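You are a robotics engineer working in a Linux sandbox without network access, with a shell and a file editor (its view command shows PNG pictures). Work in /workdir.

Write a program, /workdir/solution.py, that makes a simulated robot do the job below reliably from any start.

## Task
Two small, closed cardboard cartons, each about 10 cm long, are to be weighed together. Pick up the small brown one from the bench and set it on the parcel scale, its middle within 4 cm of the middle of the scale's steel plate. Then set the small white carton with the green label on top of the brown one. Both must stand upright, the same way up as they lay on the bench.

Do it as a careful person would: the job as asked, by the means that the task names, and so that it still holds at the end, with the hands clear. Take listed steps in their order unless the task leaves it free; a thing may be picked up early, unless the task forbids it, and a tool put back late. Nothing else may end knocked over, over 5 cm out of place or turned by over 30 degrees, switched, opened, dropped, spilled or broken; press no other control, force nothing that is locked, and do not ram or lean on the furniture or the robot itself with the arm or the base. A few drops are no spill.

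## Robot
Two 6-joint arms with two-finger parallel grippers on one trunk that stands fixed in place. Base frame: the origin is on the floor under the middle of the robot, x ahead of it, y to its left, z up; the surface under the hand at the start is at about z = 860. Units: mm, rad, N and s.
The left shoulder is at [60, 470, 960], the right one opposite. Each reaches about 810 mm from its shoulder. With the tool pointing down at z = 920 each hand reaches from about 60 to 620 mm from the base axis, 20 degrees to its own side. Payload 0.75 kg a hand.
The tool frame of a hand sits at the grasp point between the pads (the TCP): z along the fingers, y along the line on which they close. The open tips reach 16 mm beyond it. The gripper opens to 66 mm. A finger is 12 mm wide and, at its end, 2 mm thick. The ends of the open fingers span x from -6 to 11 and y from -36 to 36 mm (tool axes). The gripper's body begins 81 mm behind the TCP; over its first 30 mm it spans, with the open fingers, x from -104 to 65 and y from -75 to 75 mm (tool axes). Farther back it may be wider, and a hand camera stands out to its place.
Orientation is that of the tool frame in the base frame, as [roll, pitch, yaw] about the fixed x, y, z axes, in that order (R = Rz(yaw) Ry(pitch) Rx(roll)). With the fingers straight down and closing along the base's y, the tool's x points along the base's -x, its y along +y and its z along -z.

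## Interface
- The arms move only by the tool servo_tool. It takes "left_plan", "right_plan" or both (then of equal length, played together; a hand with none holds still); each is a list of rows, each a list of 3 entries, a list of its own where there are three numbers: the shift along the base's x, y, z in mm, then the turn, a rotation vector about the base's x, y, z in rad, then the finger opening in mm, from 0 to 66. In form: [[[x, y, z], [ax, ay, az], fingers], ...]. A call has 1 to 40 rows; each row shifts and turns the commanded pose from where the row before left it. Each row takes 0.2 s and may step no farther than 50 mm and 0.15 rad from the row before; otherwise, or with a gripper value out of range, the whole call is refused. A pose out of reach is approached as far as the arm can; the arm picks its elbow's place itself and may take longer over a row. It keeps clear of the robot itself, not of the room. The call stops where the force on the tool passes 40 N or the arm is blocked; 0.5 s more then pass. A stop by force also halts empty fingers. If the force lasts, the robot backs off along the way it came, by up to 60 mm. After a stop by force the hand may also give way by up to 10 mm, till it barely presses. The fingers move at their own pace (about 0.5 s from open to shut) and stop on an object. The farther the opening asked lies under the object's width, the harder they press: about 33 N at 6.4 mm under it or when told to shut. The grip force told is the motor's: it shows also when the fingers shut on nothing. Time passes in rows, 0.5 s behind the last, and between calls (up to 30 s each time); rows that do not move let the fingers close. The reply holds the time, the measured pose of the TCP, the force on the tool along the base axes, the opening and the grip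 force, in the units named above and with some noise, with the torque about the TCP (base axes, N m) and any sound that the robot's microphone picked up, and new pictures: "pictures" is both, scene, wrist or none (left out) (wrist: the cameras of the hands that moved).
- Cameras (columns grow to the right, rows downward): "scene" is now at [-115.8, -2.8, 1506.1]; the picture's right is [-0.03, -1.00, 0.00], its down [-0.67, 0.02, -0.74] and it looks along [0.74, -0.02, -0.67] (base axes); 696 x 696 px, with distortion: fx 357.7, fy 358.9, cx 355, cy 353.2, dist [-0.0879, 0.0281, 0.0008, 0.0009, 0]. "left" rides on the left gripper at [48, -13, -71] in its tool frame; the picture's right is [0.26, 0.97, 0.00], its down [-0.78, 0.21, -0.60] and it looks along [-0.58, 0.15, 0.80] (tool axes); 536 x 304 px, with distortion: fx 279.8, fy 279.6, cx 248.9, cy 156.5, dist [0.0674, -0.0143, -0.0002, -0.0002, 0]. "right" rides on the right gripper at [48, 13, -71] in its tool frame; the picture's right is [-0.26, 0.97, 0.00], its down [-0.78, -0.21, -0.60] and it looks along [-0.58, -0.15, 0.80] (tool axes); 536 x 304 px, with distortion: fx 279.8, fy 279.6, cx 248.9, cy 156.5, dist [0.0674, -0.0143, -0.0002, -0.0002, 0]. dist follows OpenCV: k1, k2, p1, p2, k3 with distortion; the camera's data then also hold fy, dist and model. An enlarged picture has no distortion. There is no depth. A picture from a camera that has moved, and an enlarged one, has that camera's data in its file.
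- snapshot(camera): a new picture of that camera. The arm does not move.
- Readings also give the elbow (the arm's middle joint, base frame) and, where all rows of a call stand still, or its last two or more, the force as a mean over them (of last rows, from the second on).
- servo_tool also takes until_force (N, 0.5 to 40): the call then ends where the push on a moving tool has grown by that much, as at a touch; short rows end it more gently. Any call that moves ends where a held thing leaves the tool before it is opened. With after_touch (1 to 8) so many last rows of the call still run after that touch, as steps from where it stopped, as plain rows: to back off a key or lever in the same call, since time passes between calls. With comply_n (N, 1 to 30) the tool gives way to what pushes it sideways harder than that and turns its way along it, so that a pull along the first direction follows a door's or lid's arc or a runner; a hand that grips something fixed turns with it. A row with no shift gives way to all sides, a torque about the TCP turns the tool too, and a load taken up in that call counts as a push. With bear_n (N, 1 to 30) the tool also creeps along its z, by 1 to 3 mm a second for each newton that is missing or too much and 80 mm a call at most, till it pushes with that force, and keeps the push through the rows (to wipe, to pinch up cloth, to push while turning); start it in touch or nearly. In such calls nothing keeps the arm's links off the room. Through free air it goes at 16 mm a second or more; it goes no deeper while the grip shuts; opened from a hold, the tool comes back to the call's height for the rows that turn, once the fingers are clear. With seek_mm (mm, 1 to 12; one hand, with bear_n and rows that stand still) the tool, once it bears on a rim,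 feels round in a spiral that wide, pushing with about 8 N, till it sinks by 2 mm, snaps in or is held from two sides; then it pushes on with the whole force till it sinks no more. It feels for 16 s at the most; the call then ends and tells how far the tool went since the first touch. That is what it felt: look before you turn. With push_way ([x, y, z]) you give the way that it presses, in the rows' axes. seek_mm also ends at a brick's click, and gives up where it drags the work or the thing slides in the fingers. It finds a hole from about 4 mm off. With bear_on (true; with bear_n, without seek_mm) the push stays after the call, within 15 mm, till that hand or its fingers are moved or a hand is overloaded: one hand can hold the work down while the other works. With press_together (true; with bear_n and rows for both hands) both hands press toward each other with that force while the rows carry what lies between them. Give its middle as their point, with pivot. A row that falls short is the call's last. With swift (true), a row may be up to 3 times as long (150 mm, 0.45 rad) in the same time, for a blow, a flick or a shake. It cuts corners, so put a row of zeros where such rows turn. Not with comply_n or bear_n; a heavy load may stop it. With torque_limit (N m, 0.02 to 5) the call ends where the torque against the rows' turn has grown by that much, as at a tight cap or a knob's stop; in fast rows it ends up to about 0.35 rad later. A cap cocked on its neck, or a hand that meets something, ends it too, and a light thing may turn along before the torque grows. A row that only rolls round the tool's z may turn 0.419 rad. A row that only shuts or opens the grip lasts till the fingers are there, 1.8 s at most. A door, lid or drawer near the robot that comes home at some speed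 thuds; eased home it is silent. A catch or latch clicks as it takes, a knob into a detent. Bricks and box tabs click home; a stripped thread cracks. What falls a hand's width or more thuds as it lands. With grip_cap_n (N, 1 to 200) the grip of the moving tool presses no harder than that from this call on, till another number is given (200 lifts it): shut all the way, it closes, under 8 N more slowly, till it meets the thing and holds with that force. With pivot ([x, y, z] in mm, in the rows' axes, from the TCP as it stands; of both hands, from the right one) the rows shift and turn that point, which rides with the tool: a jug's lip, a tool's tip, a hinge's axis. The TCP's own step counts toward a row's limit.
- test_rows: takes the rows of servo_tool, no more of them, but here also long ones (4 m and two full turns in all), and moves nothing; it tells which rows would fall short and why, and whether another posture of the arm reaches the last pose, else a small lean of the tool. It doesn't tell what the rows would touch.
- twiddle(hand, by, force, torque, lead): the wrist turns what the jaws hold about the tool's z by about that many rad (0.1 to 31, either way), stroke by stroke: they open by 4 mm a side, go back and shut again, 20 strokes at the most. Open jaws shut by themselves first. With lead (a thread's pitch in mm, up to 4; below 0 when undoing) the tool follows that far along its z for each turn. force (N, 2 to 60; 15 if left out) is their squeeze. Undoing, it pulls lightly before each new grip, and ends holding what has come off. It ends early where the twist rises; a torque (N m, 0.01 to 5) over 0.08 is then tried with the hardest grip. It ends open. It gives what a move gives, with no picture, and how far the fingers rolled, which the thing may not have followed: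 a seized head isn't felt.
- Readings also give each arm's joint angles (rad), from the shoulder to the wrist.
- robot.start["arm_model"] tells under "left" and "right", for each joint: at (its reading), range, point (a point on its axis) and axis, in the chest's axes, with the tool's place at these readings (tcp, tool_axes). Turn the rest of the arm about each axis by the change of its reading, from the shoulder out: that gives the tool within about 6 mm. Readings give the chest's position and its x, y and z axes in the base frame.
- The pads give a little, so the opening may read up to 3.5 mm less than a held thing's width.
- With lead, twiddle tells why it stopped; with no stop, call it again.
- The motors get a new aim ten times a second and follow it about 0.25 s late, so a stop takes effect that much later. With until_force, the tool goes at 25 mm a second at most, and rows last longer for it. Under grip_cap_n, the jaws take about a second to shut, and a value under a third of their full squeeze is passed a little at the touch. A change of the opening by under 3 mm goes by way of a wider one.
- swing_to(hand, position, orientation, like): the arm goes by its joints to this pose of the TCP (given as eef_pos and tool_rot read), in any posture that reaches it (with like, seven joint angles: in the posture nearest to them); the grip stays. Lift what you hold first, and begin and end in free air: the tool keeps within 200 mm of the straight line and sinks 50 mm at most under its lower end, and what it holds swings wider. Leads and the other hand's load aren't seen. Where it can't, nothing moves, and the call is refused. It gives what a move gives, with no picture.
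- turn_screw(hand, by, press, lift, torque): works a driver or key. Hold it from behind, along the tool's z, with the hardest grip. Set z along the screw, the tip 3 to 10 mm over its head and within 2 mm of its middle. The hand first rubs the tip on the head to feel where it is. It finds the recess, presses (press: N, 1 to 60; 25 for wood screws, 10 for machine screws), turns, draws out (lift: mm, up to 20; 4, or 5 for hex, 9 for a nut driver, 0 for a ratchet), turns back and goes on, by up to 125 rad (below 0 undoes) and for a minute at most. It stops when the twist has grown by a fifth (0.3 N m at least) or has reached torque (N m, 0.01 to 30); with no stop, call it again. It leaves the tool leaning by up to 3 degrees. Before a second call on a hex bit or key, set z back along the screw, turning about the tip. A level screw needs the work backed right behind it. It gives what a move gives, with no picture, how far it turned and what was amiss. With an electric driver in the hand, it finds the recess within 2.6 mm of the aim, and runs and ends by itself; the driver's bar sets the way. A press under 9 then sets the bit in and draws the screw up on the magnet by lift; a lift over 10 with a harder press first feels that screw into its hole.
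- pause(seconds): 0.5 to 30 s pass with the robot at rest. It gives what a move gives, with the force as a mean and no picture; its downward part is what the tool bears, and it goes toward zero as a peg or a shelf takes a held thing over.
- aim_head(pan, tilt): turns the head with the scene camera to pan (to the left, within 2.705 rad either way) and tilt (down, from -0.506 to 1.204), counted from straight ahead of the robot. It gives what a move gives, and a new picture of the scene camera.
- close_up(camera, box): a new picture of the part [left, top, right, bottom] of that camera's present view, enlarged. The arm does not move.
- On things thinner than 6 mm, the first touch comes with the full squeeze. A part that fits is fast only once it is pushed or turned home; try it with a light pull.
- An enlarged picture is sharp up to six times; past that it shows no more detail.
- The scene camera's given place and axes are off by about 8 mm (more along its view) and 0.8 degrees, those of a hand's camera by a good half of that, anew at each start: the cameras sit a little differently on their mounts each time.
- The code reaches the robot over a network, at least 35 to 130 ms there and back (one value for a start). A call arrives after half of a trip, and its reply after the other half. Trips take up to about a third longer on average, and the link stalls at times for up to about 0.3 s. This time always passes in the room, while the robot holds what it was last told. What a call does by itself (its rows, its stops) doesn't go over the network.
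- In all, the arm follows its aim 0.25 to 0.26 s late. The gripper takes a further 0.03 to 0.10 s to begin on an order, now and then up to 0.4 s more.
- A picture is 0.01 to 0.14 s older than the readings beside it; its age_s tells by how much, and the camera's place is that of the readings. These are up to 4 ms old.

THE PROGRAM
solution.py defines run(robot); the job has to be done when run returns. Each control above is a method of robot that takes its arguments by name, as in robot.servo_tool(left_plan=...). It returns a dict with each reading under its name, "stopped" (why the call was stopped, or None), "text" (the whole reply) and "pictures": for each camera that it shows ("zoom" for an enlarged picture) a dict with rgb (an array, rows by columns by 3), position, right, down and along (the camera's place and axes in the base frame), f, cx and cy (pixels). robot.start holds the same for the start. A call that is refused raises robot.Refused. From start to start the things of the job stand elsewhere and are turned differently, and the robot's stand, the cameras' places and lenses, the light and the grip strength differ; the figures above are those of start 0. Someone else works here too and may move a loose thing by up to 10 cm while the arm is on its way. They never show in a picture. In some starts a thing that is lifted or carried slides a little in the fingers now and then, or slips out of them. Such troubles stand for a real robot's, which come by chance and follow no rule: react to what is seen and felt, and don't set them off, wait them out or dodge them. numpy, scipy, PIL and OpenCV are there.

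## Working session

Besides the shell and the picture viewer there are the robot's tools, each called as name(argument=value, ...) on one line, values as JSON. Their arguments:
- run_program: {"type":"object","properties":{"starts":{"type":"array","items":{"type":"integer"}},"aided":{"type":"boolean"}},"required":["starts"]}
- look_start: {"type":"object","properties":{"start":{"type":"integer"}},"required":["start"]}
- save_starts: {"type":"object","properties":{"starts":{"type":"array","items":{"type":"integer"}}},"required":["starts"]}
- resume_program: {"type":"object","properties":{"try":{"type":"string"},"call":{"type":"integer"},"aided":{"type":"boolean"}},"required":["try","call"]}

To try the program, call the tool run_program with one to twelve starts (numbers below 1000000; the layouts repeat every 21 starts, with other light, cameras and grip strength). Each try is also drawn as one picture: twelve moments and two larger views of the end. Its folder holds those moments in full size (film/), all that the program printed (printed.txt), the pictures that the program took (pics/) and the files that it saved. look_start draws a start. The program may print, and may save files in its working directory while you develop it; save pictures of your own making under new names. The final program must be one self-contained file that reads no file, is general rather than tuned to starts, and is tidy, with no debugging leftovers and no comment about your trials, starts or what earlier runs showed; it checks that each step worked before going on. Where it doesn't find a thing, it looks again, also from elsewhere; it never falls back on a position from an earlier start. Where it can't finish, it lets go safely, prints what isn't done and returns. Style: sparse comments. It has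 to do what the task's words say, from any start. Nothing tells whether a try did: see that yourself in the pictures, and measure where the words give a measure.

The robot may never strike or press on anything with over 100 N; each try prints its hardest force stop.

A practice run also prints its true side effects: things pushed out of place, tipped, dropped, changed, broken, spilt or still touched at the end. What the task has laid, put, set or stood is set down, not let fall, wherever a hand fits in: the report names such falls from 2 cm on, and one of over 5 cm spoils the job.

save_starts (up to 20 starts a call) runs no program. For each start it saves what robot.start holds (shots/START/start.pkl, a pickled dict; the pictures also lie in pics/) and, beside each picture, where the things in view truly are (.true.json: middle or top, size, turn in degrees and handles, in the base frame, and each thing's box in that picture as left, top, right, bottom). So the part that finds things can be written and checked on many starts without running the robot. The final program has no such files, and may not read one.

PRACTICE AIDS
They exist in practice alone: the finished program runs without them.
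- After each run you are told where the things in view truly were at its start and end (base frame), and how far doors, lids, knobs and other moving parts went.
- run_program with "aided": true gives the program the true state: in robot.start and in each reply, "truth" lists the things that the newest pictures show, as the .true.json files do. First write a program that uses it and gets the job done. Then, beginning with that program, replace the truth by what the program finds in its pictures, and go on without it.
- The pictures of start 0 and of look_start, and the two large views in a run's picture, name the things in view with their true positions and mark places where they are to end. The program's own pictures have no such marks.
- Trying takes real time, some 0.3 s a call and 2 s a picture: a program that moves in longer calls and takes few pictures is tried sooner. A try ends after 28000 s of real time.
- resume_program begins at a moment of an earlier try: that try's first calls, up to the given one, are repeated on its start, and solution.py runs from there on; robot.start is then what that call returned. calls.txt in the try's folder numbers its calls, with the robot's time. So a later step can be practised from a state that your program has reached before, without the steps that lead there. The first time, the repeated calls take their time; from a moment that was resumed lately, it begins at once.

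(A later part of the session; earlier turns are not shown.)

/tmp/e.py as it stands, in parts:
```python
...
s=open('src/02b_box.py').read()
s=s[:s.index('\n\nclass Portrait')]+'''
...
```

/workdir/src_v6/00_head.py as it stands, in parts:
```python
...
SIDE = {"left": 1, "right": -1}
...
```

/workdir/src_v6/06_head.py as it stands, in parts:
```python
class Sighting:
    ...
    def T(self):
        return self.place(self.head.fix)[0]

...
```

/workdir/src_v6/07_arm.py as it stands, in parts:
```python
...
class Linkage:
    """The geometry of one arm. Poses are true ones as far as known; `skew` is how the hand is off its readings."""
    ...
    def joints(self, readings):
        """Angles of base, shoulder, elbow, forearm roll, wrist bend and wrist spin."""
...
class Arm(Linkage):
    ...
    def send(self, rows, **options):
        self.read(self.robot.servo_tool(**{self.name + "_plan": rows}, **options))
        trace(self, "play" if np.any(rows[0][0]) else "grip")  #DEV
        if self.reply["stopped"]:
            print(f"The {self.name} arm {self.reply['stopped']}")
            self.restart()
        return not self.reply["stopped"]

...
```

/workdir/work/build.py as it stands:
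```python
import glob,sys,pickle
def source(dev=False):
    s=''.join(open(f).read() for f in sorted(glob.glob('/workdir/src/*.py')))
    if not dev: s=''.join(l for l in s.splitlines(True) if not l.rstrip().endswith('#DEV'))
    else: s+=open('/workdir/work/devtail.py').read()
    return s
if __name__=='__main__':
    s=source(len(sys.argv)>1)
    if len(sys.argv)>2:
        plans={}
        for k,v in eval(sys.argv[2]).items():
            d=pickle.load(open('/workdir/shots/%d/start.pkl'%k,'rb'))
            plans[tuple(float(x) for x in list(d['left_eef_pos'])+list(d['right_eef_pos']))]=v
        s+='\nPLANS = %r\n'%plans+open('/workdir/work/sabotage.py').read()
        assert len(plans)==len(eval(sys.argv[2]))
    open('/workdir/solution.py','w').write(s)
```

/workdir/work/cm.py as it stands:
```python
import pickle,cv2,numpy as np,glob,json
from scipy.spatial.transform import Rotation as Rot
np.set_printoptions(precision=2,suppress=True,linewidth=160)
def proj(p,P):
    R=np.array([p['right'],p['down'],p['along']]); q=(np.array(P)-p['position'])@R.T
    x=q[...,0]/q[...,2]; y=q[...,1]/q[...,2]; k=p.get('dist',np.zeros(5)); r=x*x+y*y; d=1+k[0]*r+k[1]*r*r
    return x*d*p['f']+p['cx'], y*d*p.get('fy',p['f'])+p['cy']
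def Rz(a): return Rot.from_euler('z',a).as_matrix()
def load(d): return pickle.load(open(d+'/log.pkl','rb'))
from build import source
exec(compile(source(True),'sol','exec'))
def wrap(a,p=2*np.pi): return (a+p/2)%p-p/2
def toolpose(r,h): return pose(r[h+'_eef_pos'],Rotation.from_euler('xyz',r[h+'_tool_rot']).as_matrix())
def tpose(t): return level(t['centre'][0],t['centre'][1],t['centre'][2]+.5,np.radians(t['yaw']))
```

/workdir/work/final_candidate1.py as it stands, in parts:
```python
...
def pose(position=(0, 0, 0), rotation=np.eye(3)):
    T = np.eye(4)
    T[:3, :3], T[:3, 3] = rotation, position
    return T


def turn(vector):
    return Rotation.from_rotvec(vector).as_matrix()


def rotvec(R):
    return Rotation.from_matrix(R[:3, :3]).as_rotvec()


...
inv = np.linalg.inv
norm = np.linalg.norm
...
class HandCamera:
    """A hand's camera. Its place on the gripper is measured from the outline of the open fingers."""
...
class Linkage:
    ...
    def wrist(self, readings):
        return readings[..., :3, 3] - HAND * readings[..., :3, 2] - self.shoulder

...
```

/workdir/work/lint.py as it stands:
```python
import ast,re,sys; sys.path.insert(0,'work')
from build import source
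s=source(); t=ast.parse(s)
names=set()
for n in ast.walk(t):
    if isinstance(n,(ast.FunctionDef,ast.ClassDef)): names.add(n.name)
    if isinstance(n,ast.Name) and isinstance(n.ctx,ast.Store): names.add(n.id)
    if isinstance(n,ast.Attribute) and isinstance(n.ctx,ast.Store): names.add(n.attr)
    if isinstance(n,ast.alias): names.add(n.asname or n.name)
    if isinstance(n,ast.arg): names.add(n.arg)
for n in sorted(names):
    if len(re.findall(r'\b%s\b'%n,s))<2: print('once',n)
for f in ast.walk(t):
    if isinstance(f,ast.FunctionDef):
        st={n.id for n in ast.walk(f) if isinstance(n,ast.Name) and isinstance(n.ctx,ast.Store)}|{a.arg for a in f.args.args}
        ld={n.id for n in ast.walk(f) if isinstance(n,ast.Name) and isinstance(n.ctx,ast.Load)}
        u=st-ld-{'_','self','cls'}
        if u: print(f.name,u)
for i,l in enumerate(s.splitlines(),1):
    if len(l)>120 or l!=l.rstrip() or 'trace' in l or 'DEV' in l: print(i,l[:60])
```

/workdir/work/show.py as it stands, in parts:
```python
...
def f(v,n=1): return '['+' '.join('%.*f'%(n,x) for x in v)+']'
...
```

run_program(starts=[105,106,107,108,109,110,111,112,113,114,115])

```text
start 105: the program ran to its end; ended at 269 s after 179 calls; force stops 0; side effects: none; picture: runs/028_start105/film.png
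truly, at the start (base frame, mm): spares carton middle [302.0, 240.0, 882.0], turned 68.0 degrees; parcel scale top [396.0, -200.0, 916.0], turned -179.0 degrees; spares carton middle [503.0, 133.0, 882.0], turned 111.0 degrees; tare key middle [302.0, -34.0, 900.0], slid to -0.0 (shut 0.0, open 2.0); parcel scale middle [395.0, -168.0, 888.0], turned -179.0 degrees; label drawer middle [379.0, -40.0, 723.0], slid to 0.0 (shut 0.0, open 360.0); tape measure middle [239.0, -400.0, 893.0], turned -90.0 degrees; front carton flap middle [714.0, 300.0, 1038.0], turned to 112.0 degrees (shut 0.0, open 112.0)
truly, at the end (base frame, mm): spares carton middle [390.0, -199.0, 938.0], turned 105.0 degrees; parcel scale top [396.0, -200.0, 916.0], turned -179.0 degrees; spares carton middle [386.0, -200.0, 983.0], turned 104.0 degrees; tape measure middle [239.0, -400.0, 893.0], turned -90.0 degrees; tape drawer middle [378.0, -520.0, 723.0], slid to 0.0 (shut 0.0, open 360.0); packing slip middle [580.0, -460.0, 860.0]; parcel scale middle [395.0, -168.0, 888.0], turned -179.0 degrees; marker pen middle [540.0, -730.0, 869.0], turned -75.0 degrees
truly, parts that move: tare key slides from 0 (shut) to 2 (open) mm: -0 at the start, -0 to -0 on the way, -0 at the end; label drawer slides from 0 (shut) to 360 (open) mm: 0 at the start, 0 to 0 on the way, 0 at the end; front carton flap turns from 0 (shut) to 112 (open) degrees: 112 at the start, 112 to 112 on the way, 112 at the end; tape drawer slides from 0 (shut) to 360 (open) mm: 0 at the start, 0 to 0 on the way, 0 at the end; right carton flap turns from 0 (shut) to 112 (open) degrees: 112 at the start, 112 to 112 on the way, 112 at the end; left carton flap turns from 0 (shut) to 112 (open) degrees: 112 at the start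, 112 to 112 on the way, 112 at the end
The left arm takes the brown carton to a free spot.
The brown carton isn't where it was expected.
The right arm takes the brown carton to its goal.
The left arm takes the white carton to a free spot.
The right arm takes the white carton to its goal.
The right arm stopped in row 8 (right hand): the held thing left the tool; the commanded pose is now the measured one
The white carton slipped out.
The right arm takes the white carton to its goal.
Done: the white carton stands on the brown one, on the scale.

start 106: the program ran to its end; ended at 392 s after 246 calls; force stops 0; side effects: none; picture: runs/028_start106/film.png
truly, at the start (base frame, mm): spares carton middle [454.0, 119.0, 882.0], turned -34.0 degrees; spares carton middle [681.0, 149.0, 882.0], turned 12.0 degrees; tare key middle [536.0, -10.0, 900.0], slid to -0.0 (shut 0.0, open 2.0); label drawer middle [429.0, -90.0, 723.0], slid to 0.0 (shut 0.0, open 360.0); parcel scale middle [629.0, -143.0, 888.0], turned -179.0 degrees; tape measure middle [450.0, -404.0, 893.0], turned -90.0 degrees; front carton flap middle [764.0, 250.0, 1038.0], turned to 112.0 degrees (shut 0.0, open 112.0)
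truly, at the end (base frame, mm): spares carton middle [638.0, -187.0, 938.0], turned -167.0 degrees; parcel scale top [630.0, -175.0, 916.0], turned -179.0 degrees; spares carton middle [637.0, -190.0, 983.0], turned 15.0 degrees; tape measure middle [450.0, -404.0, 893.0], turned -90.0 degrees; tape drawer middle [428.0, -570.0, 723.0], slid to 0.0 (shut 0.0, open 360.0)
truly, parts that move: tare key slides from 0 (shut) to 2 (open) mm: -0 at the start, -0 to -0 on the way, -0 at the end; label drawer slides from 0 (shut) to 360 (open) mm: 0 at the start, 0 to 0 on the way, 0 at the end; front carton flap turns from 0 (shut) to 112 (open) degrees: 112 at the start, 112 to 112 on the way, 112 at the end; tape drawer slides from 0 (shut) to 360 (open) mm: 0 at the start, 0 to 0 on the way, 0 at the end; right carton flap turns from 0 (shut) to 112 (open) degrees: 112 at the start, 112 to 112 on the way, 112 at the end; left carton flap turns from 0 (shut) to 112 (open) degrees: 112 at the start, 112 to 112 on the way, 112 at the end; back carton flap turns from 0 (shut) to 112 (open) degrees: 112 at the start, 112 to 112 on the way, 112 at the end
The left arm takes the brown carton to a free spot.
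The brown carton isn't where it was expected.
The left arm takes the brown carton to a free spot.
The brown carton slipped out.
The left arm takes the brown carton to a free spot.
The right arm takes the brown carton to its goal.
The left arm takes the white carton to a free spot.
The left arm stopped in row 4 (left hand): the held thing left the tool; the commanded pose is now the measured one
The white carton slipped out.
The left arm takes the white carton to a free spot.
The right arm takes the white carton to its goal.
Done: the white carton stands on the brown one, on the scale.

start 107: the program ran to its end; ended at 292 s after 191 calls; force stops 0; side effects: none; picture: runs/028_start107/film.png
truly, at the start (base frame, mm): spares carton middle [421.0, 112.0, 882.0], turned -9.0 degrees; parcel scale top [543.0, -92.0, 916.0], turned -90.0 degrees; spares carton middle [700.0, 173.0, 882.0], turned -168.0 degrees; tare key middle [375.0, -182.0, 900.0], slid to -0.0 (shut 0.0, open 2.0); parcel scale middle [511.0, -92.0, 888.0], turned -90.0 degrees; tape measure middle [400.0, -361.0, 893.0], turned -90.0 degrees; front carton flap middle [714.0, 400.0, 1038.0], turned to 112.0 degrees (shut 0.0, open 112.0); label drawer middle [379.0, 60.0, 723.0], slid to 0.0 (shut 0.0, open 360.0); packing slip middle [580.0, -360.0, 860.0]; right carton flap middle [830.0, 249.0, 1031.0], turned to 112.0 degrees (shut 0.0, open 112.0); tape drawer middle [379.0, -420.0, 723.0], slid to 0.0 (shut 0.0, open 360.0)
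truly, at the end (base frame, mm): spares carton middle [547.0, -89.0, 938.0], turned -165.0 degrees; spares carton middle [549.0, -88.0, 983.0], turned 16.0 degrees; tape measure middle [400.0, -361.0, 893.0], turned -90.0 degrees; marker pen middle [540.0, -630.0, 869.0], turned -75.0 degrees; tape drawer middle [379.0, -420.0, 723.0], slid to 0.0 (shut 0.0, open 360.0); tare key middle [375.0, -182.0, 900.0], slid to -0.0 (shut 0.0, open 2.0); packing slip middle [580.0, -360.0, 860.0]
truly, parts that move: tare key slides from 0 (shut) to 2 (open) mm: -0 at the start, -0 to -0 on the way, -0 at the end; front carton flap turns from 0 (shut) to 112 (open) degrees: 112 at the start, 112 to 112 on the way, 112 at the end; label drawer slides from 0 (shut) to 360 (open) mm: 0 at the start, 0 to 0 on the way, 0 at the end; right carton flap turns from 0 (shut) to 112 (open) degrees: 112 at the start, 112 to 112 on the way, 112 at the end; tape drawer slides from 0 (shut) to 360 (open) mm: 0 at the start, 0 to 0 on the way, 0 at the end; back carton flap turns from 0 (shut) to 112 (open) degrees: 112 at the start, 112 to 112 on the way, 112 at the end; left carton flap turns from 0 (shut) to 112 (open) degrees: 112 at the start, 112 to 112 on the way, 112 at the end
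The left arm takes the brown carton to a free spot.
The right arm takes the brown carton to its goal.
The left arm takes the white carton to a free spot.
The right arm takes the white carton to its goal.
Done: the white carton stands on the brown one, on the scale.

start 108: the program ran to its end; ended at 307 s after 194 calls; force stops 0; side effects: none; picture: runs/028_start108/film.png
truly, at the start (base frame, mm): spares carton middle [383.0, 126.0, 882.0], turned 65.0 degrees; parcel scale top [540.0, -150.0, 916.0], turned -90.0 degrees; spares carton middle [646.0, 99.0, 882.0], turned 128.0 degrees; tare key middle [372.0, -240.0, 900.0], slid to -0.0 (shut 0.0, open 2.0); parcel scale middle [507.0, -150.0, 888.0], turned -90.0 degrees; front carton flap middle [714.0, 200.0, 1038.0], turned to 112.0 degrees (shut 0.0, open 112.0); tape measure middle [400.0, -400.0, 893.0], turned -90.0 degrees; label drawer middle [379.0, -140.0, 723.0], slid to 0.0 (shut 0.0, open 360.0)
truly, at the end (base frame, mm): spares carton middle [546.0, -147.0, 938.0], turned 16.0 degrees; spares carton middle [548.0, -145.0, 983.0], turned 17.0 degrees; tape measure middle [400.0, -400.0, 893.0], turned -90.0 degrees; tare key middle [372.0, -240.0, 900.0], slid to -0.0 (shut 0.0, open 2.0); tape drawer middle [378.0, -620.0, 723.0], slid to 0.0 (shut 0.0, open 360.0); packing slip middle [580.0, -560.0, 860.0]
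truly, parts that move: tare key slides from 0 (shut) to 2 (open) mm: -0 at the start, -0 to -0 on the way, -0 at the end; front carton flap turns from 0 (shut) to 112 (open) degrees: 112 at the start, 112 to 112 on the way, 112 at the end; label drawer slides from 0 (shut) to 360 (open) mm: 0 at the start, 0 to 0 on the way, 0 at the end; tape drawer slides from 0 (shut) to 360 (open) mm: 0 at the start, 0 to 0 on the way, 0 at the end; right carton flap turns from 0 (shut) to 112 (open) degrees: 112 at the start, 112 to 112 on the way, 112 at the end; left carton flap turns from 0 (shut) to 112 (open) degrees: 112 at the start, 112 to 112 on the way, 112 at the end; back carton flap turns from 0 (shut) to 112 (open) degrees: 112 at the start, 112 to 112 on the way, 112 at the end
The right arm takes the brown carton to its goal.
The brown carton isn't where it was expected.
The left arm takes the brown carton to a free spot.
The right arm takes the brown carton to its goal.
The left arm takes the white carton to a free spot.
The right arm takes the white carton to its goal.
Done: the white carton stands on the brown one, on the scale.

start 109: the program ran to its end; ended at 256 s after 184 calls; force stops 0; side effects: none; picture: runs/028_start109/film.png
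truly, at the start (base frame, mm): spares carton middle [312.0, 224.0, 882.0], turned 140.0 degrees; parcel scale top [440.0, -188.0, 916.0], turned 88.0 degrees; spares carton middle [434.0, 115.0, 882.0], turned 115.0 degrees; parcel scale middle [472.0, -189.0, 888.0], turned 88.0 degrees; label drawer middle [379.0, -40.0, 723.0], slid to 0.0 (shut 0.0, open 360.0); tare key middle [611.0, -104.0, 900.0], slid to -0.0 (shut 0.0, open 2.0); front carton flap middle [714.0, 300.0, 1038.0], turned to 112.0 degrees (shut 0.0, open 112.0); tape measure middle [295.0, -400.0, 893.0], turned -90.0 degrees
truly, at the end (base frame, mm): spares carton middle [436.0, -189.0, 938.0], turned -62.0 degrees; spares carton middle [433.0, -189.0, 983.0], turned -61.0 degrees; tape measure middle [295.0, -400.0, 893.0], turned -90.0 degrees; tape drawer middle [378.0, -520.0, 723.0], slid to 0.0 (shut 0.0, open 360.0); packing slip middle [580.0, -460.0, 860.0]; marker pen middle [540.0, -730.0, 869.0], turned -75.0 degrees
truly, parts that move: label drawer slides from 0 (shut) to 360 (open) mm: 0 at the start, 0 to 0 on the way, 0 at the end; tare key slides from 0 (shut) to 2 (open) mm: -0 at the start, -0 to -0 on the way, -0 at the end; front carton flap turns from 0 (shut) to 112 (open) degrees: 112 at the start, 112 to 112 on the way, 112 at the end; tape drawer slides from 0 (shut) to 360 (open) mm: 0 at the start, 0 to 0 on the way, 0 at the end; right carton flap turns from 0 (shut) to 112 (open) degrees: 112 at the start, 112 to 112 on the way, 112 at the end
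The left arm takes the brown carton to a free spot.
The right arm takes the brown carton to its goal.
The left arm takes the white carton to a free spot.
The right arm takes the white carton to its goal.
Done: the white carton stands on the brown one, on the scale.

start 110: the program ran to its end; ended at 259 s after 185 calls; force stops 0; side effects: none; picture: runs/028_start110/film.png
truly, at the start (base frame, mm): spares carton middle [456.0, 58.0, 882.0], turned 177.0 degrees; parcel scale top [400.0, -140.0, 916.0], turned 88.0 degrees; spares carton middle [556.0, 220.0, 882.0], turned 37.0 degrees; parcel scale middle [432.0, -141.0, 888.0], turned 88.0 degrees; tare key middle [571.0, -55.0, 900.0], slid to -0.0 (shut 0.0, open 2.0); tape measure middle [337.0, -400.0, 893.0], turned -90.0 degrees; label drawer middle [379.0, -40.0, 723.0], slid to 0.0 (shut 0.0, open 360.0); front carton flap middle [714.0, 300.0, 1038.0], turned to 112.0 degrees (shut 0.0, open 112.0)
truly, at the end (base frame, mm): spares carton middle [407.0, -133.0, 938.0], turned 103.0 degrees; parcel scale top [400.0, -140.0, 916.0], turned 88.0 degrees; spares carton middle [411.0, -126.0, 983.0], turned -76.0 degrees; tape measure middle [337.0, -400.0, 893.0], turned -90.0 degrees; tape drawer middle [378.0, -520.0, 723.0], slid to 0.0 (shut 0.0, open 360.0); packing slip middle [580.0, -460.0, 860.0]; marker pen middle [540.0, -730.0, 869.0], turned -75.0 degrees
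truly, parts that move: tare key slides from 0 (shut) to 2 (open) mm: -0 at the start, -0 to -0 on the way, -0 at the end; label drawer slides from 0 (shut) to 360 (open) mm: 0 at the start, 0 to 0 on the way, 0 at the end; front carton flap turns from 0 (shut) to 112 (open) degrees: 112 at the start, 112 to 112 on the way, 112 at the end; tape drawer slides from 0 (shut) to 360 (open) mm: 0 at the start, 0 to 0 on the way, 0 at the end; right carton flap turns from 0 (shut) to 112 (open) degrees: 112 at the start, 112 to 112 on the way, 112 at the end; left carton flap turns from 0 (shut) to 112 (open) degrees: 112 at the start, 112 to 112 on the way, 112 at the end; back carton flap turns from 0 (shut) to 112 (open) degrees: 112 at the start, 112 to 112 on the way, 112 at the end
The left arm takes the brown carton to a free spot.
The right arm takes the brown carton to its goal.
The left arm takes the white carton to a free spot.
The right arm takes the white carton to its goal.
Done: the white carton stands on the brown one, on the scale.

start 111: the program ran to its end; ended at 288 s after 184 calls; force stops 0; side effects: none; picture: runs/028_start111/film.png
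truly, at the start (base frame, mm): spares carton middle [371.0, 272.0, 882.0], turned 94.0 degrees; parcel scale top [524.0, -117.0, 916.0], turned -95.0 degrees; spares carton middle [622.0, 250.0, 882.0], turned -92.0 degrees; tare key middle [349.0, -192.0, 900.0], slid to -0.0 (shut 0.0, open 2.0); parcel scale middle [492.0, -114.0, 888.0], turned -95.0 degrees; label drawer middle [379.0, 10.0, 723.0], slid to 0.0 (shut 0.0, open 360.0); tape measure middle [357.0, -350.0, 893.0], turned -90.0 degrees
truly, at the end (base frame, mm): spares carton middle [528.0, -114.0, 938.0], turned 83.0 degrees; parcel scale top [524.0, -117.0, 916.0], turned -95.0 degrees; spares carton middle [532.0, -111.0, 983.0], turned -97.0 degrees; tape measure middle [357.0, -350.0, 893.0], turned -90.0 degrees; tape drawer middle [379.0, -470.0, 723.0], slid to 0.0 (shut 0.0, open 360.0); tare key middle [349.0, -192.0, 900.0], slid to -0.0 (shut 0.0, open 2.0); marker pen middle [540.0, -680.0, 869.0], turned -75.0 degrees; packing slip middle [580.0, -410.0, 860.0]
truly, parts that move: tare key slides from 0 (shut) to 2 (open) mm: -0 at the start, -0 to -0 on the way, -0 at the end; label drawer slides from 0 (shut) to 360 (open) mm: 0 at the start, 0 to 0 on the way, 0 at the end; tape drawer slides from 0 (shut) to 360 (open) mm: 0 at the start, 0 to 0 on the way, 0 at the end; front carton flap turns from 0 (shut) to 112 (open) degrees: 112 at the start, 112 to 112 on the way, 112 at the end; right carton flap turns from 0 (shut) to 112 (open) degrees: 112 at the start, 112 to 112 on the way, 112 at the end; left carton flap turns from 0 (shut) to 112 (open) degrees: 112 at the start, 112 to 112 on the way, 112 at the end; back carton flap turns from 0 (shut) to 112 (open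) degrees: 112 at the start, 112 to 112 on the way, 112 at the end
The left arm takes the brown carton to a free spot.
The brown carton isn't where it was expected.
The left arm takes the brown carton to a free spot.
The right arm takes the brown carton to its goal.
The left arm takes the white carton to a free spot.
The right arm takes the white carton to its goal.
Done: the white carton stands on the brown one, on the scale.

start 112: the program ran to its end; ended at 267 s after 183 calls; force stops 0; side effects: none; picture: runs/028_start112/film.png
truly, at the start (base frame, mm): spares carton middle [347.0, 74.0, 882.0], turned 161.0 degrees; parcel scale top [457.0, -196.0, 916.0], turned 83.0 degrees; spares carton middle [529.0, 177.0, 882.0], turned 153.0 degrees; parcel scale middle [489.0, -200.0, 888.0], turned 83.0 degrees; label drawer middle [379.0, -90.0, 723.0], slid to 0.0 (shut 0.0, open 360.0); tare key middle [635.0, -126.0, 900.0], slid to -0.0 (shut 0.0, open 2.0); front carton flap middle [714.0, 250.0, 1038.0], turned to 112.0 degrees (shut 0.0, open 112.0); tape measure middle [368.0, -450.0, 893.0], turned -90.0 degrees
truly, at the end (base frame, mm): spares carton middle [459.0, -194.0, 938.0], turned 113.0 degrees; parcel scale top [457.0, -196.0, 916.0], turned 83.0 degrees; spares carton middle [462.0, -194.0, 983.0], turned 113.0 degrees; tape measure middle [368.0, -450.0, 893.0], turned -90.0 degrees; tape drawer middle [378.0, -570.0, 723.0], slid to 0.0 (shut 0.0, open 360.0); packing slip middle [580.0, -510.0, 860.0]
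truly, parts that move: label drawer slides from 0 (shut) to 360 (open) mm: 0 at the start, 0 to 0 on the way, 0 at the end; tare key slides from 0 (shut) to 2 (open) mm: -0 at the start, -0 to -0 on the way, -0 at the end; front carton flap turns from 0 (shut) to 112 (open) degrees: 112 at the start, 112 to 112 on the way, 112 at the end; tape drawer slides from 0 (shut) to 360 (open) mm: 0 at the start, 0 to 0 on the way, 0 at the end; right carton flap turns from 0 (shut) to 112 (open) degrees: 112 at the start, 112 to 112 on the way, 112 at the end; left carton flap turns from 0 (shut) to 112 (open) degrees: 112 at the start, 112 to 112 on the way, 112 at the end; back carton flap turns from 0 (shut) to 112 (open) degrees: 112 at the start, 112 to 112 on the way, 112 at the end
The left arm takes the brown carton to a free spot.
The right arm takes the brown carton to its goal.
The left arm takes the white carton to a free spot.
The right arm takes the white carton to its goal.
Done: the white carton stands on the brown one, on the scale.

start 113: the program ran to its end; ended at 247 s after 149 calls; force stops 4, the hardest at 40 N; side effects: none; picture: runs/028_start113/film.png
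truly, at the start (base frame, mm): spares carton middle [295.0, 217.0, 882.0], turned 38.0 degrees; parcel scale top [466.0, -94.0, 916.0], turned -90.0 degrees; spares carton middle [571.0, 104.0, 882.0], turned 6.0 degrees; tare key middle [297.0, -183.0, 900.0], slid to -0.0 (shut 0.0, open 2.0); parcel scale middle [433.0, -94.0, 888.0], turned -90.0 degrees; label drawer middle [379.0, -40.0, 723.0], slid to 0.0 (shut 0.0, open 360.0); tape measure middle [352.0, -400.0, 893.0], turned -90.0 degrees; front carton flap middle [714.0, 300.0, 1038.0], turned to 112.0 degrees (shut 0.0, open 112.0)
truly, at the end (base frame, mm): spares carton middle [463.0, -99.0, 938.0], turned -62.0 degrees; spares carton middle [460.0, -98.0, 983.0], turned -59.0 degrees; tape measure middle [352.0, -400.0, 893.0], turned -90.0 degrees; tare key middle [297.0, -183.0, 900.0], slid to -0.0 (shut 0.0, open 2.0); tape drawer middle [378.0, -520.0, 723.0], slid to 0.0 (shut 0.0, open 360.0); packing slip middle [580.0, -460.0, 860.0]; marker pen middle [540.0, -730.0, 869.0], turned -75.0 degrees
truly, parts that move: tare key slides from 0 (shut) to 2 (open) mm: -0 at the start, -0 to -0 on the way, -0 at the end; label drawer slides from 0 (shut) to 360 (open) mm: 0 at the start, 0 to 0 on the way, 0 at the end; front carton flap turns from 0 (shut) to 112 (open) degrees: 112 at the start, 112 to 112 on the way, 112 at the end; tape drawer slides from 0 (shut) to 360 (open) mm: 0 at the start, 0 to 0 on the way, 0 at the end; right carton flap turns from 0 (shut) to 112 (open) degrees: 112 at the start, 112 to 112 on the way, 112 at the end; back carton flap turns from 0 (shut) to 112 (open) degrees: 112 at the start, 112 to 112 on the way, 112 at the end; left carton flap turns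 from 0 (shut) to 112 (open) degrees: 112 at the start, 112 to 112 on the way, 112 at the end
The left arm takes the brown carton to its goal.
The left arm takes the white carton to a free spot.
The left arm stopped in row 11 (left hand): the force on the tool passed its limit at 40 N (the readings are from after the stop); the commanded pose is now the measured one
The left arm stopped in row 15 (left hand): the force on the tool passed its limit at 40 N (the readings are from after the stop); the commanded pose is now the measured one
The left arm stopped in row 9 (left hand): the force on the tool passed its limit at 40 N (the readings are from after the stop); the commanded pose is now the measured one
The left arm stopped in row 16 (left hand): the force on the tool passed its limit at 40 N (the readings are from after the stop); the commanded pose is now the measured one
The right arm takes the white carton to its goal.
Done: the white carton stands on the brown one, on the scale.

start 114: the program ran to its end; ended at 583 s after 359 calls; force stops 0; side effects: none; picture: runs/028_start114/film.png
truly, at the start (base frame, mm): spares carton middle [405.0, 266.0, 882.0], turned -89.0 degrees; parcel scale top [561.0, -76.0, 916.0], turned -95.0 degrees; spares carton middle [611.0, 305.0, 882.0], turned -21.0 degrees; tape measure middle [400.0, -321.0, 893.0], turned -90.0 degrees; packing slip middle [580.0, -460.0, 860.0]; tape drawer middle [379.0, -520.0, 723.0], slid to 0.0 (shut 0.0, open 360.0); marker pen middle [540.0, -730.0, 869.0], turned -75.0 degrees; tare key middle [386.0, -151.0, 900.0], slid to -0.0 (shut 0.0, open 2.0); front carton flap middle [714.0, 300.0, 1038.0], turned to 112.0 degrees (shut 0.0, open 112.0);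 rubber stamp middle [760.0, -400.0, 899.0], turned -90.0 degrees; ink pad middle [780.0, -550.0, 868.0], turned -90.0 degrees; parcel scale middle [529.0, -73.0, 888.0], turned -95.0 degrees
truly, at the end (base frame, mm): spares carton middle [568.0, -77.0, 938.0], turned -140.0 degrees; parcel scale top [561.0, -76.0, 916.0], turned -95.0 degrees; spares carton middle [570.0, -75.0, 983.0], turned 41.0 degrees; tape measure middle [400.0, -321.0, 893.0], turned -90.0 degrees; tape drawer middle [379.0, -520.0, 723.0], slid to 0.0 (shut 0.0, open 360.0); packing slip middle [580.0, -460.0, 860.0]; marker pen middle [540.0, -730.0, 869.0], turned -75.0 degrees; tare key middle [386.0, -151.0, 900.0], slid to -0.0 (shut 0.0, open 2.0)
truly, parts that move: tape drawer slides from 0 (shut) to 360 (open) mm: 0 at the start, 0 to 0 on the way, 0 at the end; tare key slides from 0 (shut) to 2 (open) mm: -0 at the start, -0 to -0 on the way, -0 at the end; front carton flap turns from 0 (shut) to 112 (open) degrees: 112 at the start, 112 to 112 on the way, 112 at the end; label drawer slides from 0 (shut) to 360 (open) mm: 0 at the start, 0 to 0 on the way, 0 at the end; right carton flap turns from 0 (shut) to 112 (open) degrees: 112 at the start, 112 to 112 on the way, 112 at the end; left carton flap turns from 0 (shut) to 112 (open) degrees: 112 at the start, 112 to 112 on the way, 112 at the end; back carton flap turns from 0 (shut) to 112 (open) degrees: 112 at the start, 112 to 112 on the way, 112 at the end
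The left arm takes the brown carton to a free spot.
The right arm takes the brown carton to its goal.
The right arm stopped in row 9 (right hand): the held thing left the tool; the commanded pose is now the measured one
The brown carton slipped out.
The left arm takes the brown carton to roll it over.
The brown carton isn't where it was expected.
The left arm takes the brown carton to roll it over.
The left arm takes the brown carton to a free spot.
The right arm takes the brown carton to its goal.
The left arm takes the white carton to a free spot.
The left arm stopped in row 9 (left hand): the held thing left the tool; the commanded pose is now the measured one
The white carton slipped out.
The left arm takes the white carton to a free spot.
The right arm takes the white carton to its goal.
Done: the white carton stands on the brown one, on the scale.

start 115: the program ran to its end; ended at 266 s after 186 calls; force stops 0; side effects: none; picture: runs/028_start115/film.png
truly, at the start (base frame, mm): spares carton middle [327.0, 252.0, 882.0], turned -5.0 degrees; parcel scale top [485.0, -161.0, 916.0], turned -170.0 degrees; spares carton middle [492.0, 127.0, 882.0], turned -19.0 degrees; tare key middle [368.0, -10.0, 900.0], slid to -0.0 (shut 0.0, open 2.0); parcel scale middle [479.0, -129.0, 888.0], turned -170.0 degrees; tape measure middle [273.0, -350.0, 893.0], turned -90.0 degrees; label drawer middle [429.0, 10.0, 723.0], slid to 0.0 (shut 0.0, open 360.0)
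truly, at the end (base frame, mm): spares carton middle [488.0, -158.0, 938.0], turned -171.0 degrees; spares carton middle [491.0, -156.0, 983.0], turned -169.0 degrees; tape measure middle [273.0, -350.0, 893.0], turned -90.0 degrees; tape drawer middle [428.0, -470.0, 723.0], slid to 0.0 (shut 0.0, open 360.0)
truly, parts that move: tare key slides from 0 (shut) to 2 (open) mm: -0 at the start, -0 to -0 on the way, -0 at the end; label drawer slides from 0 (shut) to 360 (open) mm: 0 at the start, 0 to 0 on the way, 0 at the end; tape drawer slides from 0 (shut) to 360 (open) mm: 0 at the start, 0 to 0 on the way, 0 at the end; front carton flap turns from 0 (shut) to 112 (open) degrees: 112 at the start, 112 to 112 on the way, 112 at the end; right carton flap turns from 0 (shut) to 112 (open) degrees: 112 at the start, 112 to 112 on the way, 112 at the end
The left arm takes the brown carton to a free spot.
The right arm takes the brown carton to its goal.
The left arm takes the white carton to a free spot.
The right arm takes the white carton to its goal.
Done: the white carton stands on the brown one, on the scale.
```

```bash
cd /workdir; sed -n '48,100p' runs/028_start113/calls.txt | cut -c1-90 | tr '\n' ';' | sed 's/servo_tool//g'; ls runs/028_start113/film; ls runs/028_start114/pics | tail -5
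```

```text
48 87.8 s ;49 88.9 s aim_head;50 89.0 s close_up;51 89.2 s close_up;52 90.2 s close_up;53 98.9 s ;54 99.7 s ;55 103.2 s ;56 104.0 s ;57 105.2 s ;58 106.0 s ;59 107.0 s ;60 107.9 s ;61 108.8 s ;62 109.6 s ;63 110.6 s ;64 111.5 s ;65 112.4 s ;66 113.2 s ;67 114.0 s ;68 115.7 s ;69 116.5 s ;70 118.1 s ;71 121.0 s ;72 121.8 s ;73 125.5 s ;74 126.3 s ;75 128.8 s ;76 129.6 s ;77 133.6 s ;78 134.4 s ;79 140.6 s ;80 141.4 s ;81 144.4 s ;82 145.3 s ;83 147.8 s ;84 148.7 s ;85 151.5 s ;86 152.3 s ;87 153.6 s ;88 154.6 s ;89 155.4 s ;90 156.2 s ;91 157.1 s ;92 157.9 s ;93 158.7 s ;94 159.5 s ;95 160.4 s ;96 161.8 s ;97 162.6 s ;98 163.4 s ;99 164.3 s ;100 165.1 s ;00_0s.png
01_16s.png
02_41s.png
03_61s.png
04_79s.png
05_99s.png
06_112s.png
07_134s.png
08_160s.png
09_186s.png
10_221s.png
11_247s.png
398_zoom.png
399_zoom.json
399_zoom.png
400_zoom.json
400_zoom.png
```

View /workdir/runs/028_start113/film.png

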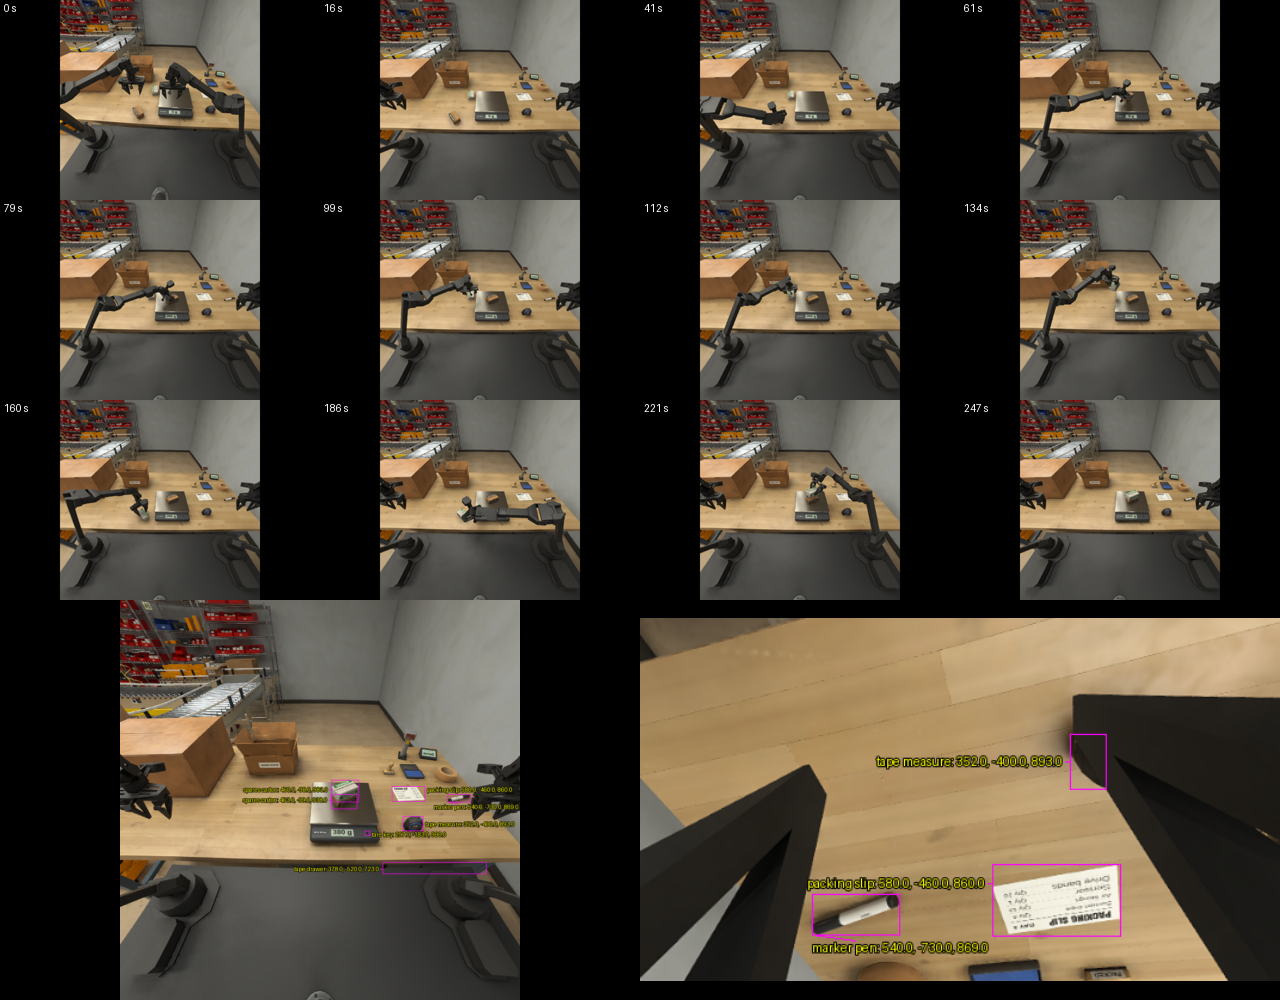

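```bash
cd /workdir && python - <<'E'
import cv2,glob,numpy as np
a=cv2.imread('runs/028_start113/film/07_134s.png'); h=a.shape[0]
a=cv2.resize(a[int(.28*h):int(.62*h),int(.25*h):int(.59*h)],(400,400),interpolation=cv2.INTER_CUBIC)
z=[cv2.resize(cv2.imread(sorted(glob.glob('runs/028_start%d/pics/*_zoom.png'%s))[-1]),(400,400),interpolation=cv2.INTER_AREA) for s in (113,114)]
cv2.imwrite('work/o.png',np.hstack([a]+z))
E
```

```text
(no output)
```

View /workdir/work/o.png

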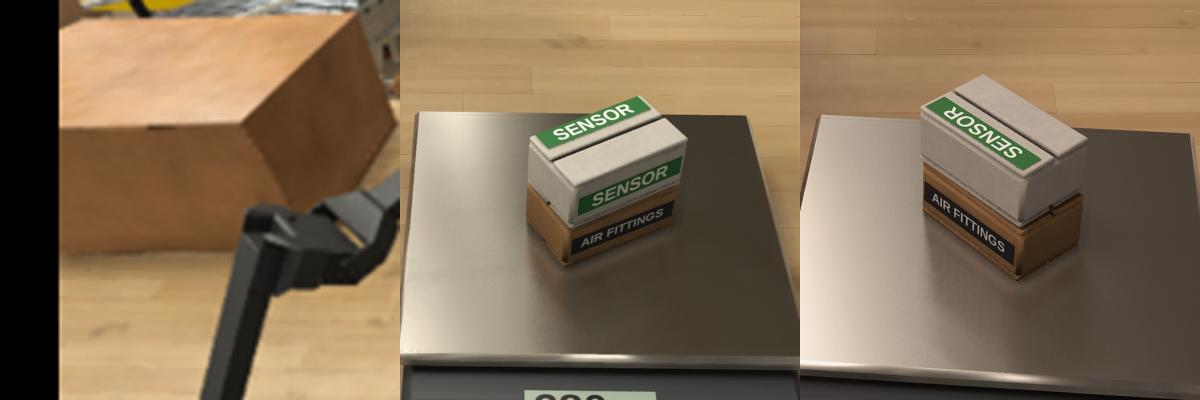

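```bash
cd /workdir && python - <<'E'
import sys,glob; sys.path.insert(0,'work')
from show import *
ims=[]
for n in ('06_112s','07_134s'):
    a=cv2.imread('runs/028_start113/film/%s.png'%n); h,w=a.shape[:2]
    ims.append(cv2.resize(a[int(.27*h):int(.62*h),int(w/2-.2*h):int(w/2+.15*h)],(400,400),interpolation=cv2.INTER_CUBIC))
cv2.imwrite('work/o.png',np.hstack(ims))
for b in ('01[6-9]','02[01]','02[2-7]'):
    n=k=0
    for d in sorted(glob.glob('runs/%s_start*'%b)):
        try: L=[e for e in load(d) if e['tag']=='play']
        except FileNotFoundError: continue
        for p,e in zip(L,L[1:]):
            A=Linkage(SIDE[e['arm']])
            if 40<p['gap']<63 and p['arm']==e['arm']:
                f0,f1=A.joints(p['reading'])[2],A.joints(e['aim'])[2]
                st=bool(e['stopped']) and 'force' in e['stopped']
                if f0<.6 and f1>f0+.1: n+=1
                if st: print(d[5:],e['call'],'fold %.2f %.2f'%(f0,A.joints(e['reading'])[2]),'stiff',f(e['stiff'][:,1:3].T.ravel()))
    print(b,'retractions from stretch',n)
E
```

```text
017_start17 172 fold 0.50 0.46 stiff [1.0 0.8 0.9 0.8]
018_start37 45 fold 0.07 0.16 stiff [1.0 0.7 0.6 1.0]
018_start37 47 fold 0.16 0.21 stiff [1.0 0.7 0.6 1.0]
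018_start37 49 fold 0.21 0.22 stiff [1.0 0.7 0.6 1.0]
018_start37 51 fold 0.22 0.26 stiff [1.0 0.7 0.6 1.0]
018_start37 53 fold 0.26 0.26 stiff [1.0 0.7 0.6 1.0]
018_start37 55 fold 0.26 0.31 stiff [1.0 0.7 0.6 1.0]
018_start37 57 fold 0.31 0.38 stiff [1.0 0.7 0.6 1.0]
018_start37 59 fold 0.38 0.55 stiff [1.0 0.7 0.6 1.0]
018_start37 142 fold 0.42 0.44 stiff [1.0 0.6 0.6 0.6]
018_start37 143 fold 0.44 0.52 stiff [1.0 0.6 0.6 0.6]
01[6-9] retractions from stretch 25
02[01] retractions from stretch 3
025_start58 26 fold 0.68 0.76 stiff [1.1 1.1 1.1 1.2]
025_start58 28 fold 0.76 0.83 stiff [1.1 1.1 1.1 1.2]
02[2-7] retractions from stretch 9
```

View /workdir/work/o.png

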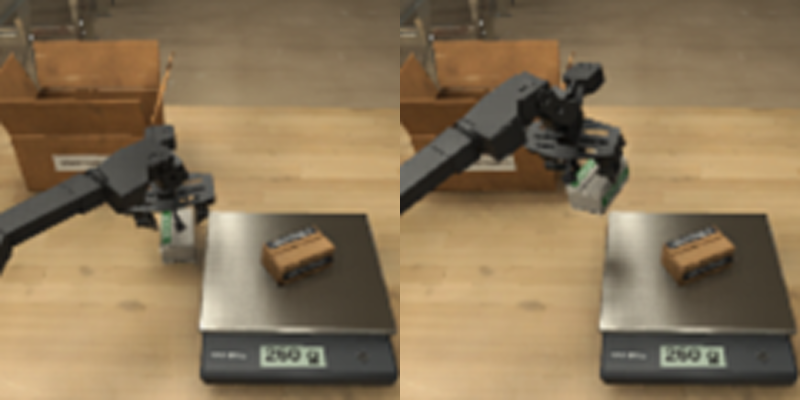

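```bash
cd /workdir && python work/build.py dev
```

```text
(no output)
```

run_program(starts=[113], aided=true)

```text
start 113: the program ran to its end; ended at 260 s after 156 calls; force stops 0; side effects: none; picture: runs/029_start113/film.png
truly, at the start (base frame, mm): spares carton middle [295.0, 217.0, 882.0], turned 38.0 degrees; parcel scale top [466.0, -94.0, 916.0], turned -90.0 degrees; spares carton middle [571.0, 104.0, 882.0], turned 6.0 degrees; tare key middle [297.0, -183.0, 900.0], slid to -0.0 (shut 0.0, open 2.0); parcel scale middle [433.0, -94.0, 888.0], turned -90.0 degrees; label drawer middle [379.0, -40.0, 723.0], slid to 0.0 (shut 0.0, open 360.0); tape measure middle [352.0, -400.0, 893.0], turned -90.0 degrees; front carton flap middle [714.0, 300.0, 1038.0], turned to 112.0 degrees (shut 0.0, open 112.0)
truly, at the end (base frame, mm): spares carton middle [465.0, -101.0, 938.0], turned -61.0 degrees; spares carton middle [465.0, -102.0, 983.0], turned -59.0 degrees; tape measure middle [352.0, -400.0, 893.0], turned -90.0 degrees; tare key middle [297.0, -183.0, 900.0], slid to -0.0 (shut 0.0, open 2.0); tape drawer middle [378.0, -520.0, 723.0], slid to 0.0 (shut 0.0, open 360.0); packing slip middle [580.0, -460.0, 860.0]; marker pen middle [540.0, -730.0, 869.0], turned -75.0 degrees
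truly, parts that move: tare key slides from 0 (shut) to 2 (open) mm: -0 at the start, -0 to -0 on the way, -0 at the end; label drawer slides from 0 (shut) to 360 (open) mm: 0 at the start, 0 to 0 on the way, 0 at the end; front carton flap turns from 0 (shut) to 112 (open) degrees: 112 at the start, 112 to 112 on the way, 112 at the end; tape drawer slides from 0 (shut) to 360 (open) mm: 0 at the start, 0 to 0 on the way, 0 at the end; right carton flap turns from 0 (shut) to 112 (open) degrees: 112 at the start, 112 to 112 on the way, 112 at the end; back carton flap turns from 0 (shut) to 112 (open) degrees: 112 at the start, 112 to 112 on the way, 112 at the end; left carton flap turns from 0 (shut) to 112 (open) degrees: 112 at the start, 112 to 112 on the way, 112 at the end
The left arm takes the brown carton to its goal.
The brown carton is no longer where the hand's camera saw it.
The left arm takes the brown carton to its goal.
The left arm takes the white carton to a free spot.
The left arm takes the white carton to its goal.
Done: the white carton stands on the brown one, on the scale.
cpu 66 calls 156
```

```bash
cd /workdir && python work/build.py && cmp solution.py work/final_candidate1.py && python - <<'E'
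import sys,glob,json; sys.path.insert(0,'work')
from show import *
A=Linkage(1); C=HandCamera(1)
for p in sorted(glob.glob('runs/028_start113/pics/*_left.json'))[-10:]:
    j=json.load(open(p)); j=j.get('camera',j)
    T=pose(j['position'],turn(rotvec(np.array([j['right'],j['down'],j['along']]).T)))@inv(C.nominal)
    print(p[-13:-10],f(T[:3,3],0),f(A.joints(T),2),'span %.0f'%norm(A.wrist(T)))
E
```

```text
076 [562 102 939] [-0.72 0.98 0.63 0.29 1.20 -0.92] span 576
084 [571 101 903] [-0.71 1.02 0.67 0.30 1.10 -0.94] span 572
088 [567 100 1009] [-0.71 0.99 0.38 0.25 1.37 -0.81] span 595
091 [563 83 1022] [-0.71 0.96 0.41 0.17 1.31 -0.64] span 594
093 [559 72 1030] [-0.71 0.95 0.40 0.12 1.29 -0.53] span 594
096 [544 59 1037] [-0.71 0.89 0.49 0.01 1.23 -0.34] span 588
098 [483 51 1019] [-0.70 0.75 0.79 -0.26 1.16 0.21] span 559
101 [416 72 1006] [-0.69 0.63 1.03 -0.43 1.24 0.78] span 528
103 [358 110 1008] [-0.69 0.53 1.16 -0.46 1.43 1.27] span 507
106 [319 150 948] [-0.69 0.50 1.41 -0.43 1.39 1.72] span 461
```

```bash
cd /workdir && cmp solution.py work/final_candidate1.py && echo same && python work/lint.py; wc -l solution.py
```

```text
same
once __getitem__
1669 solution.py
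```

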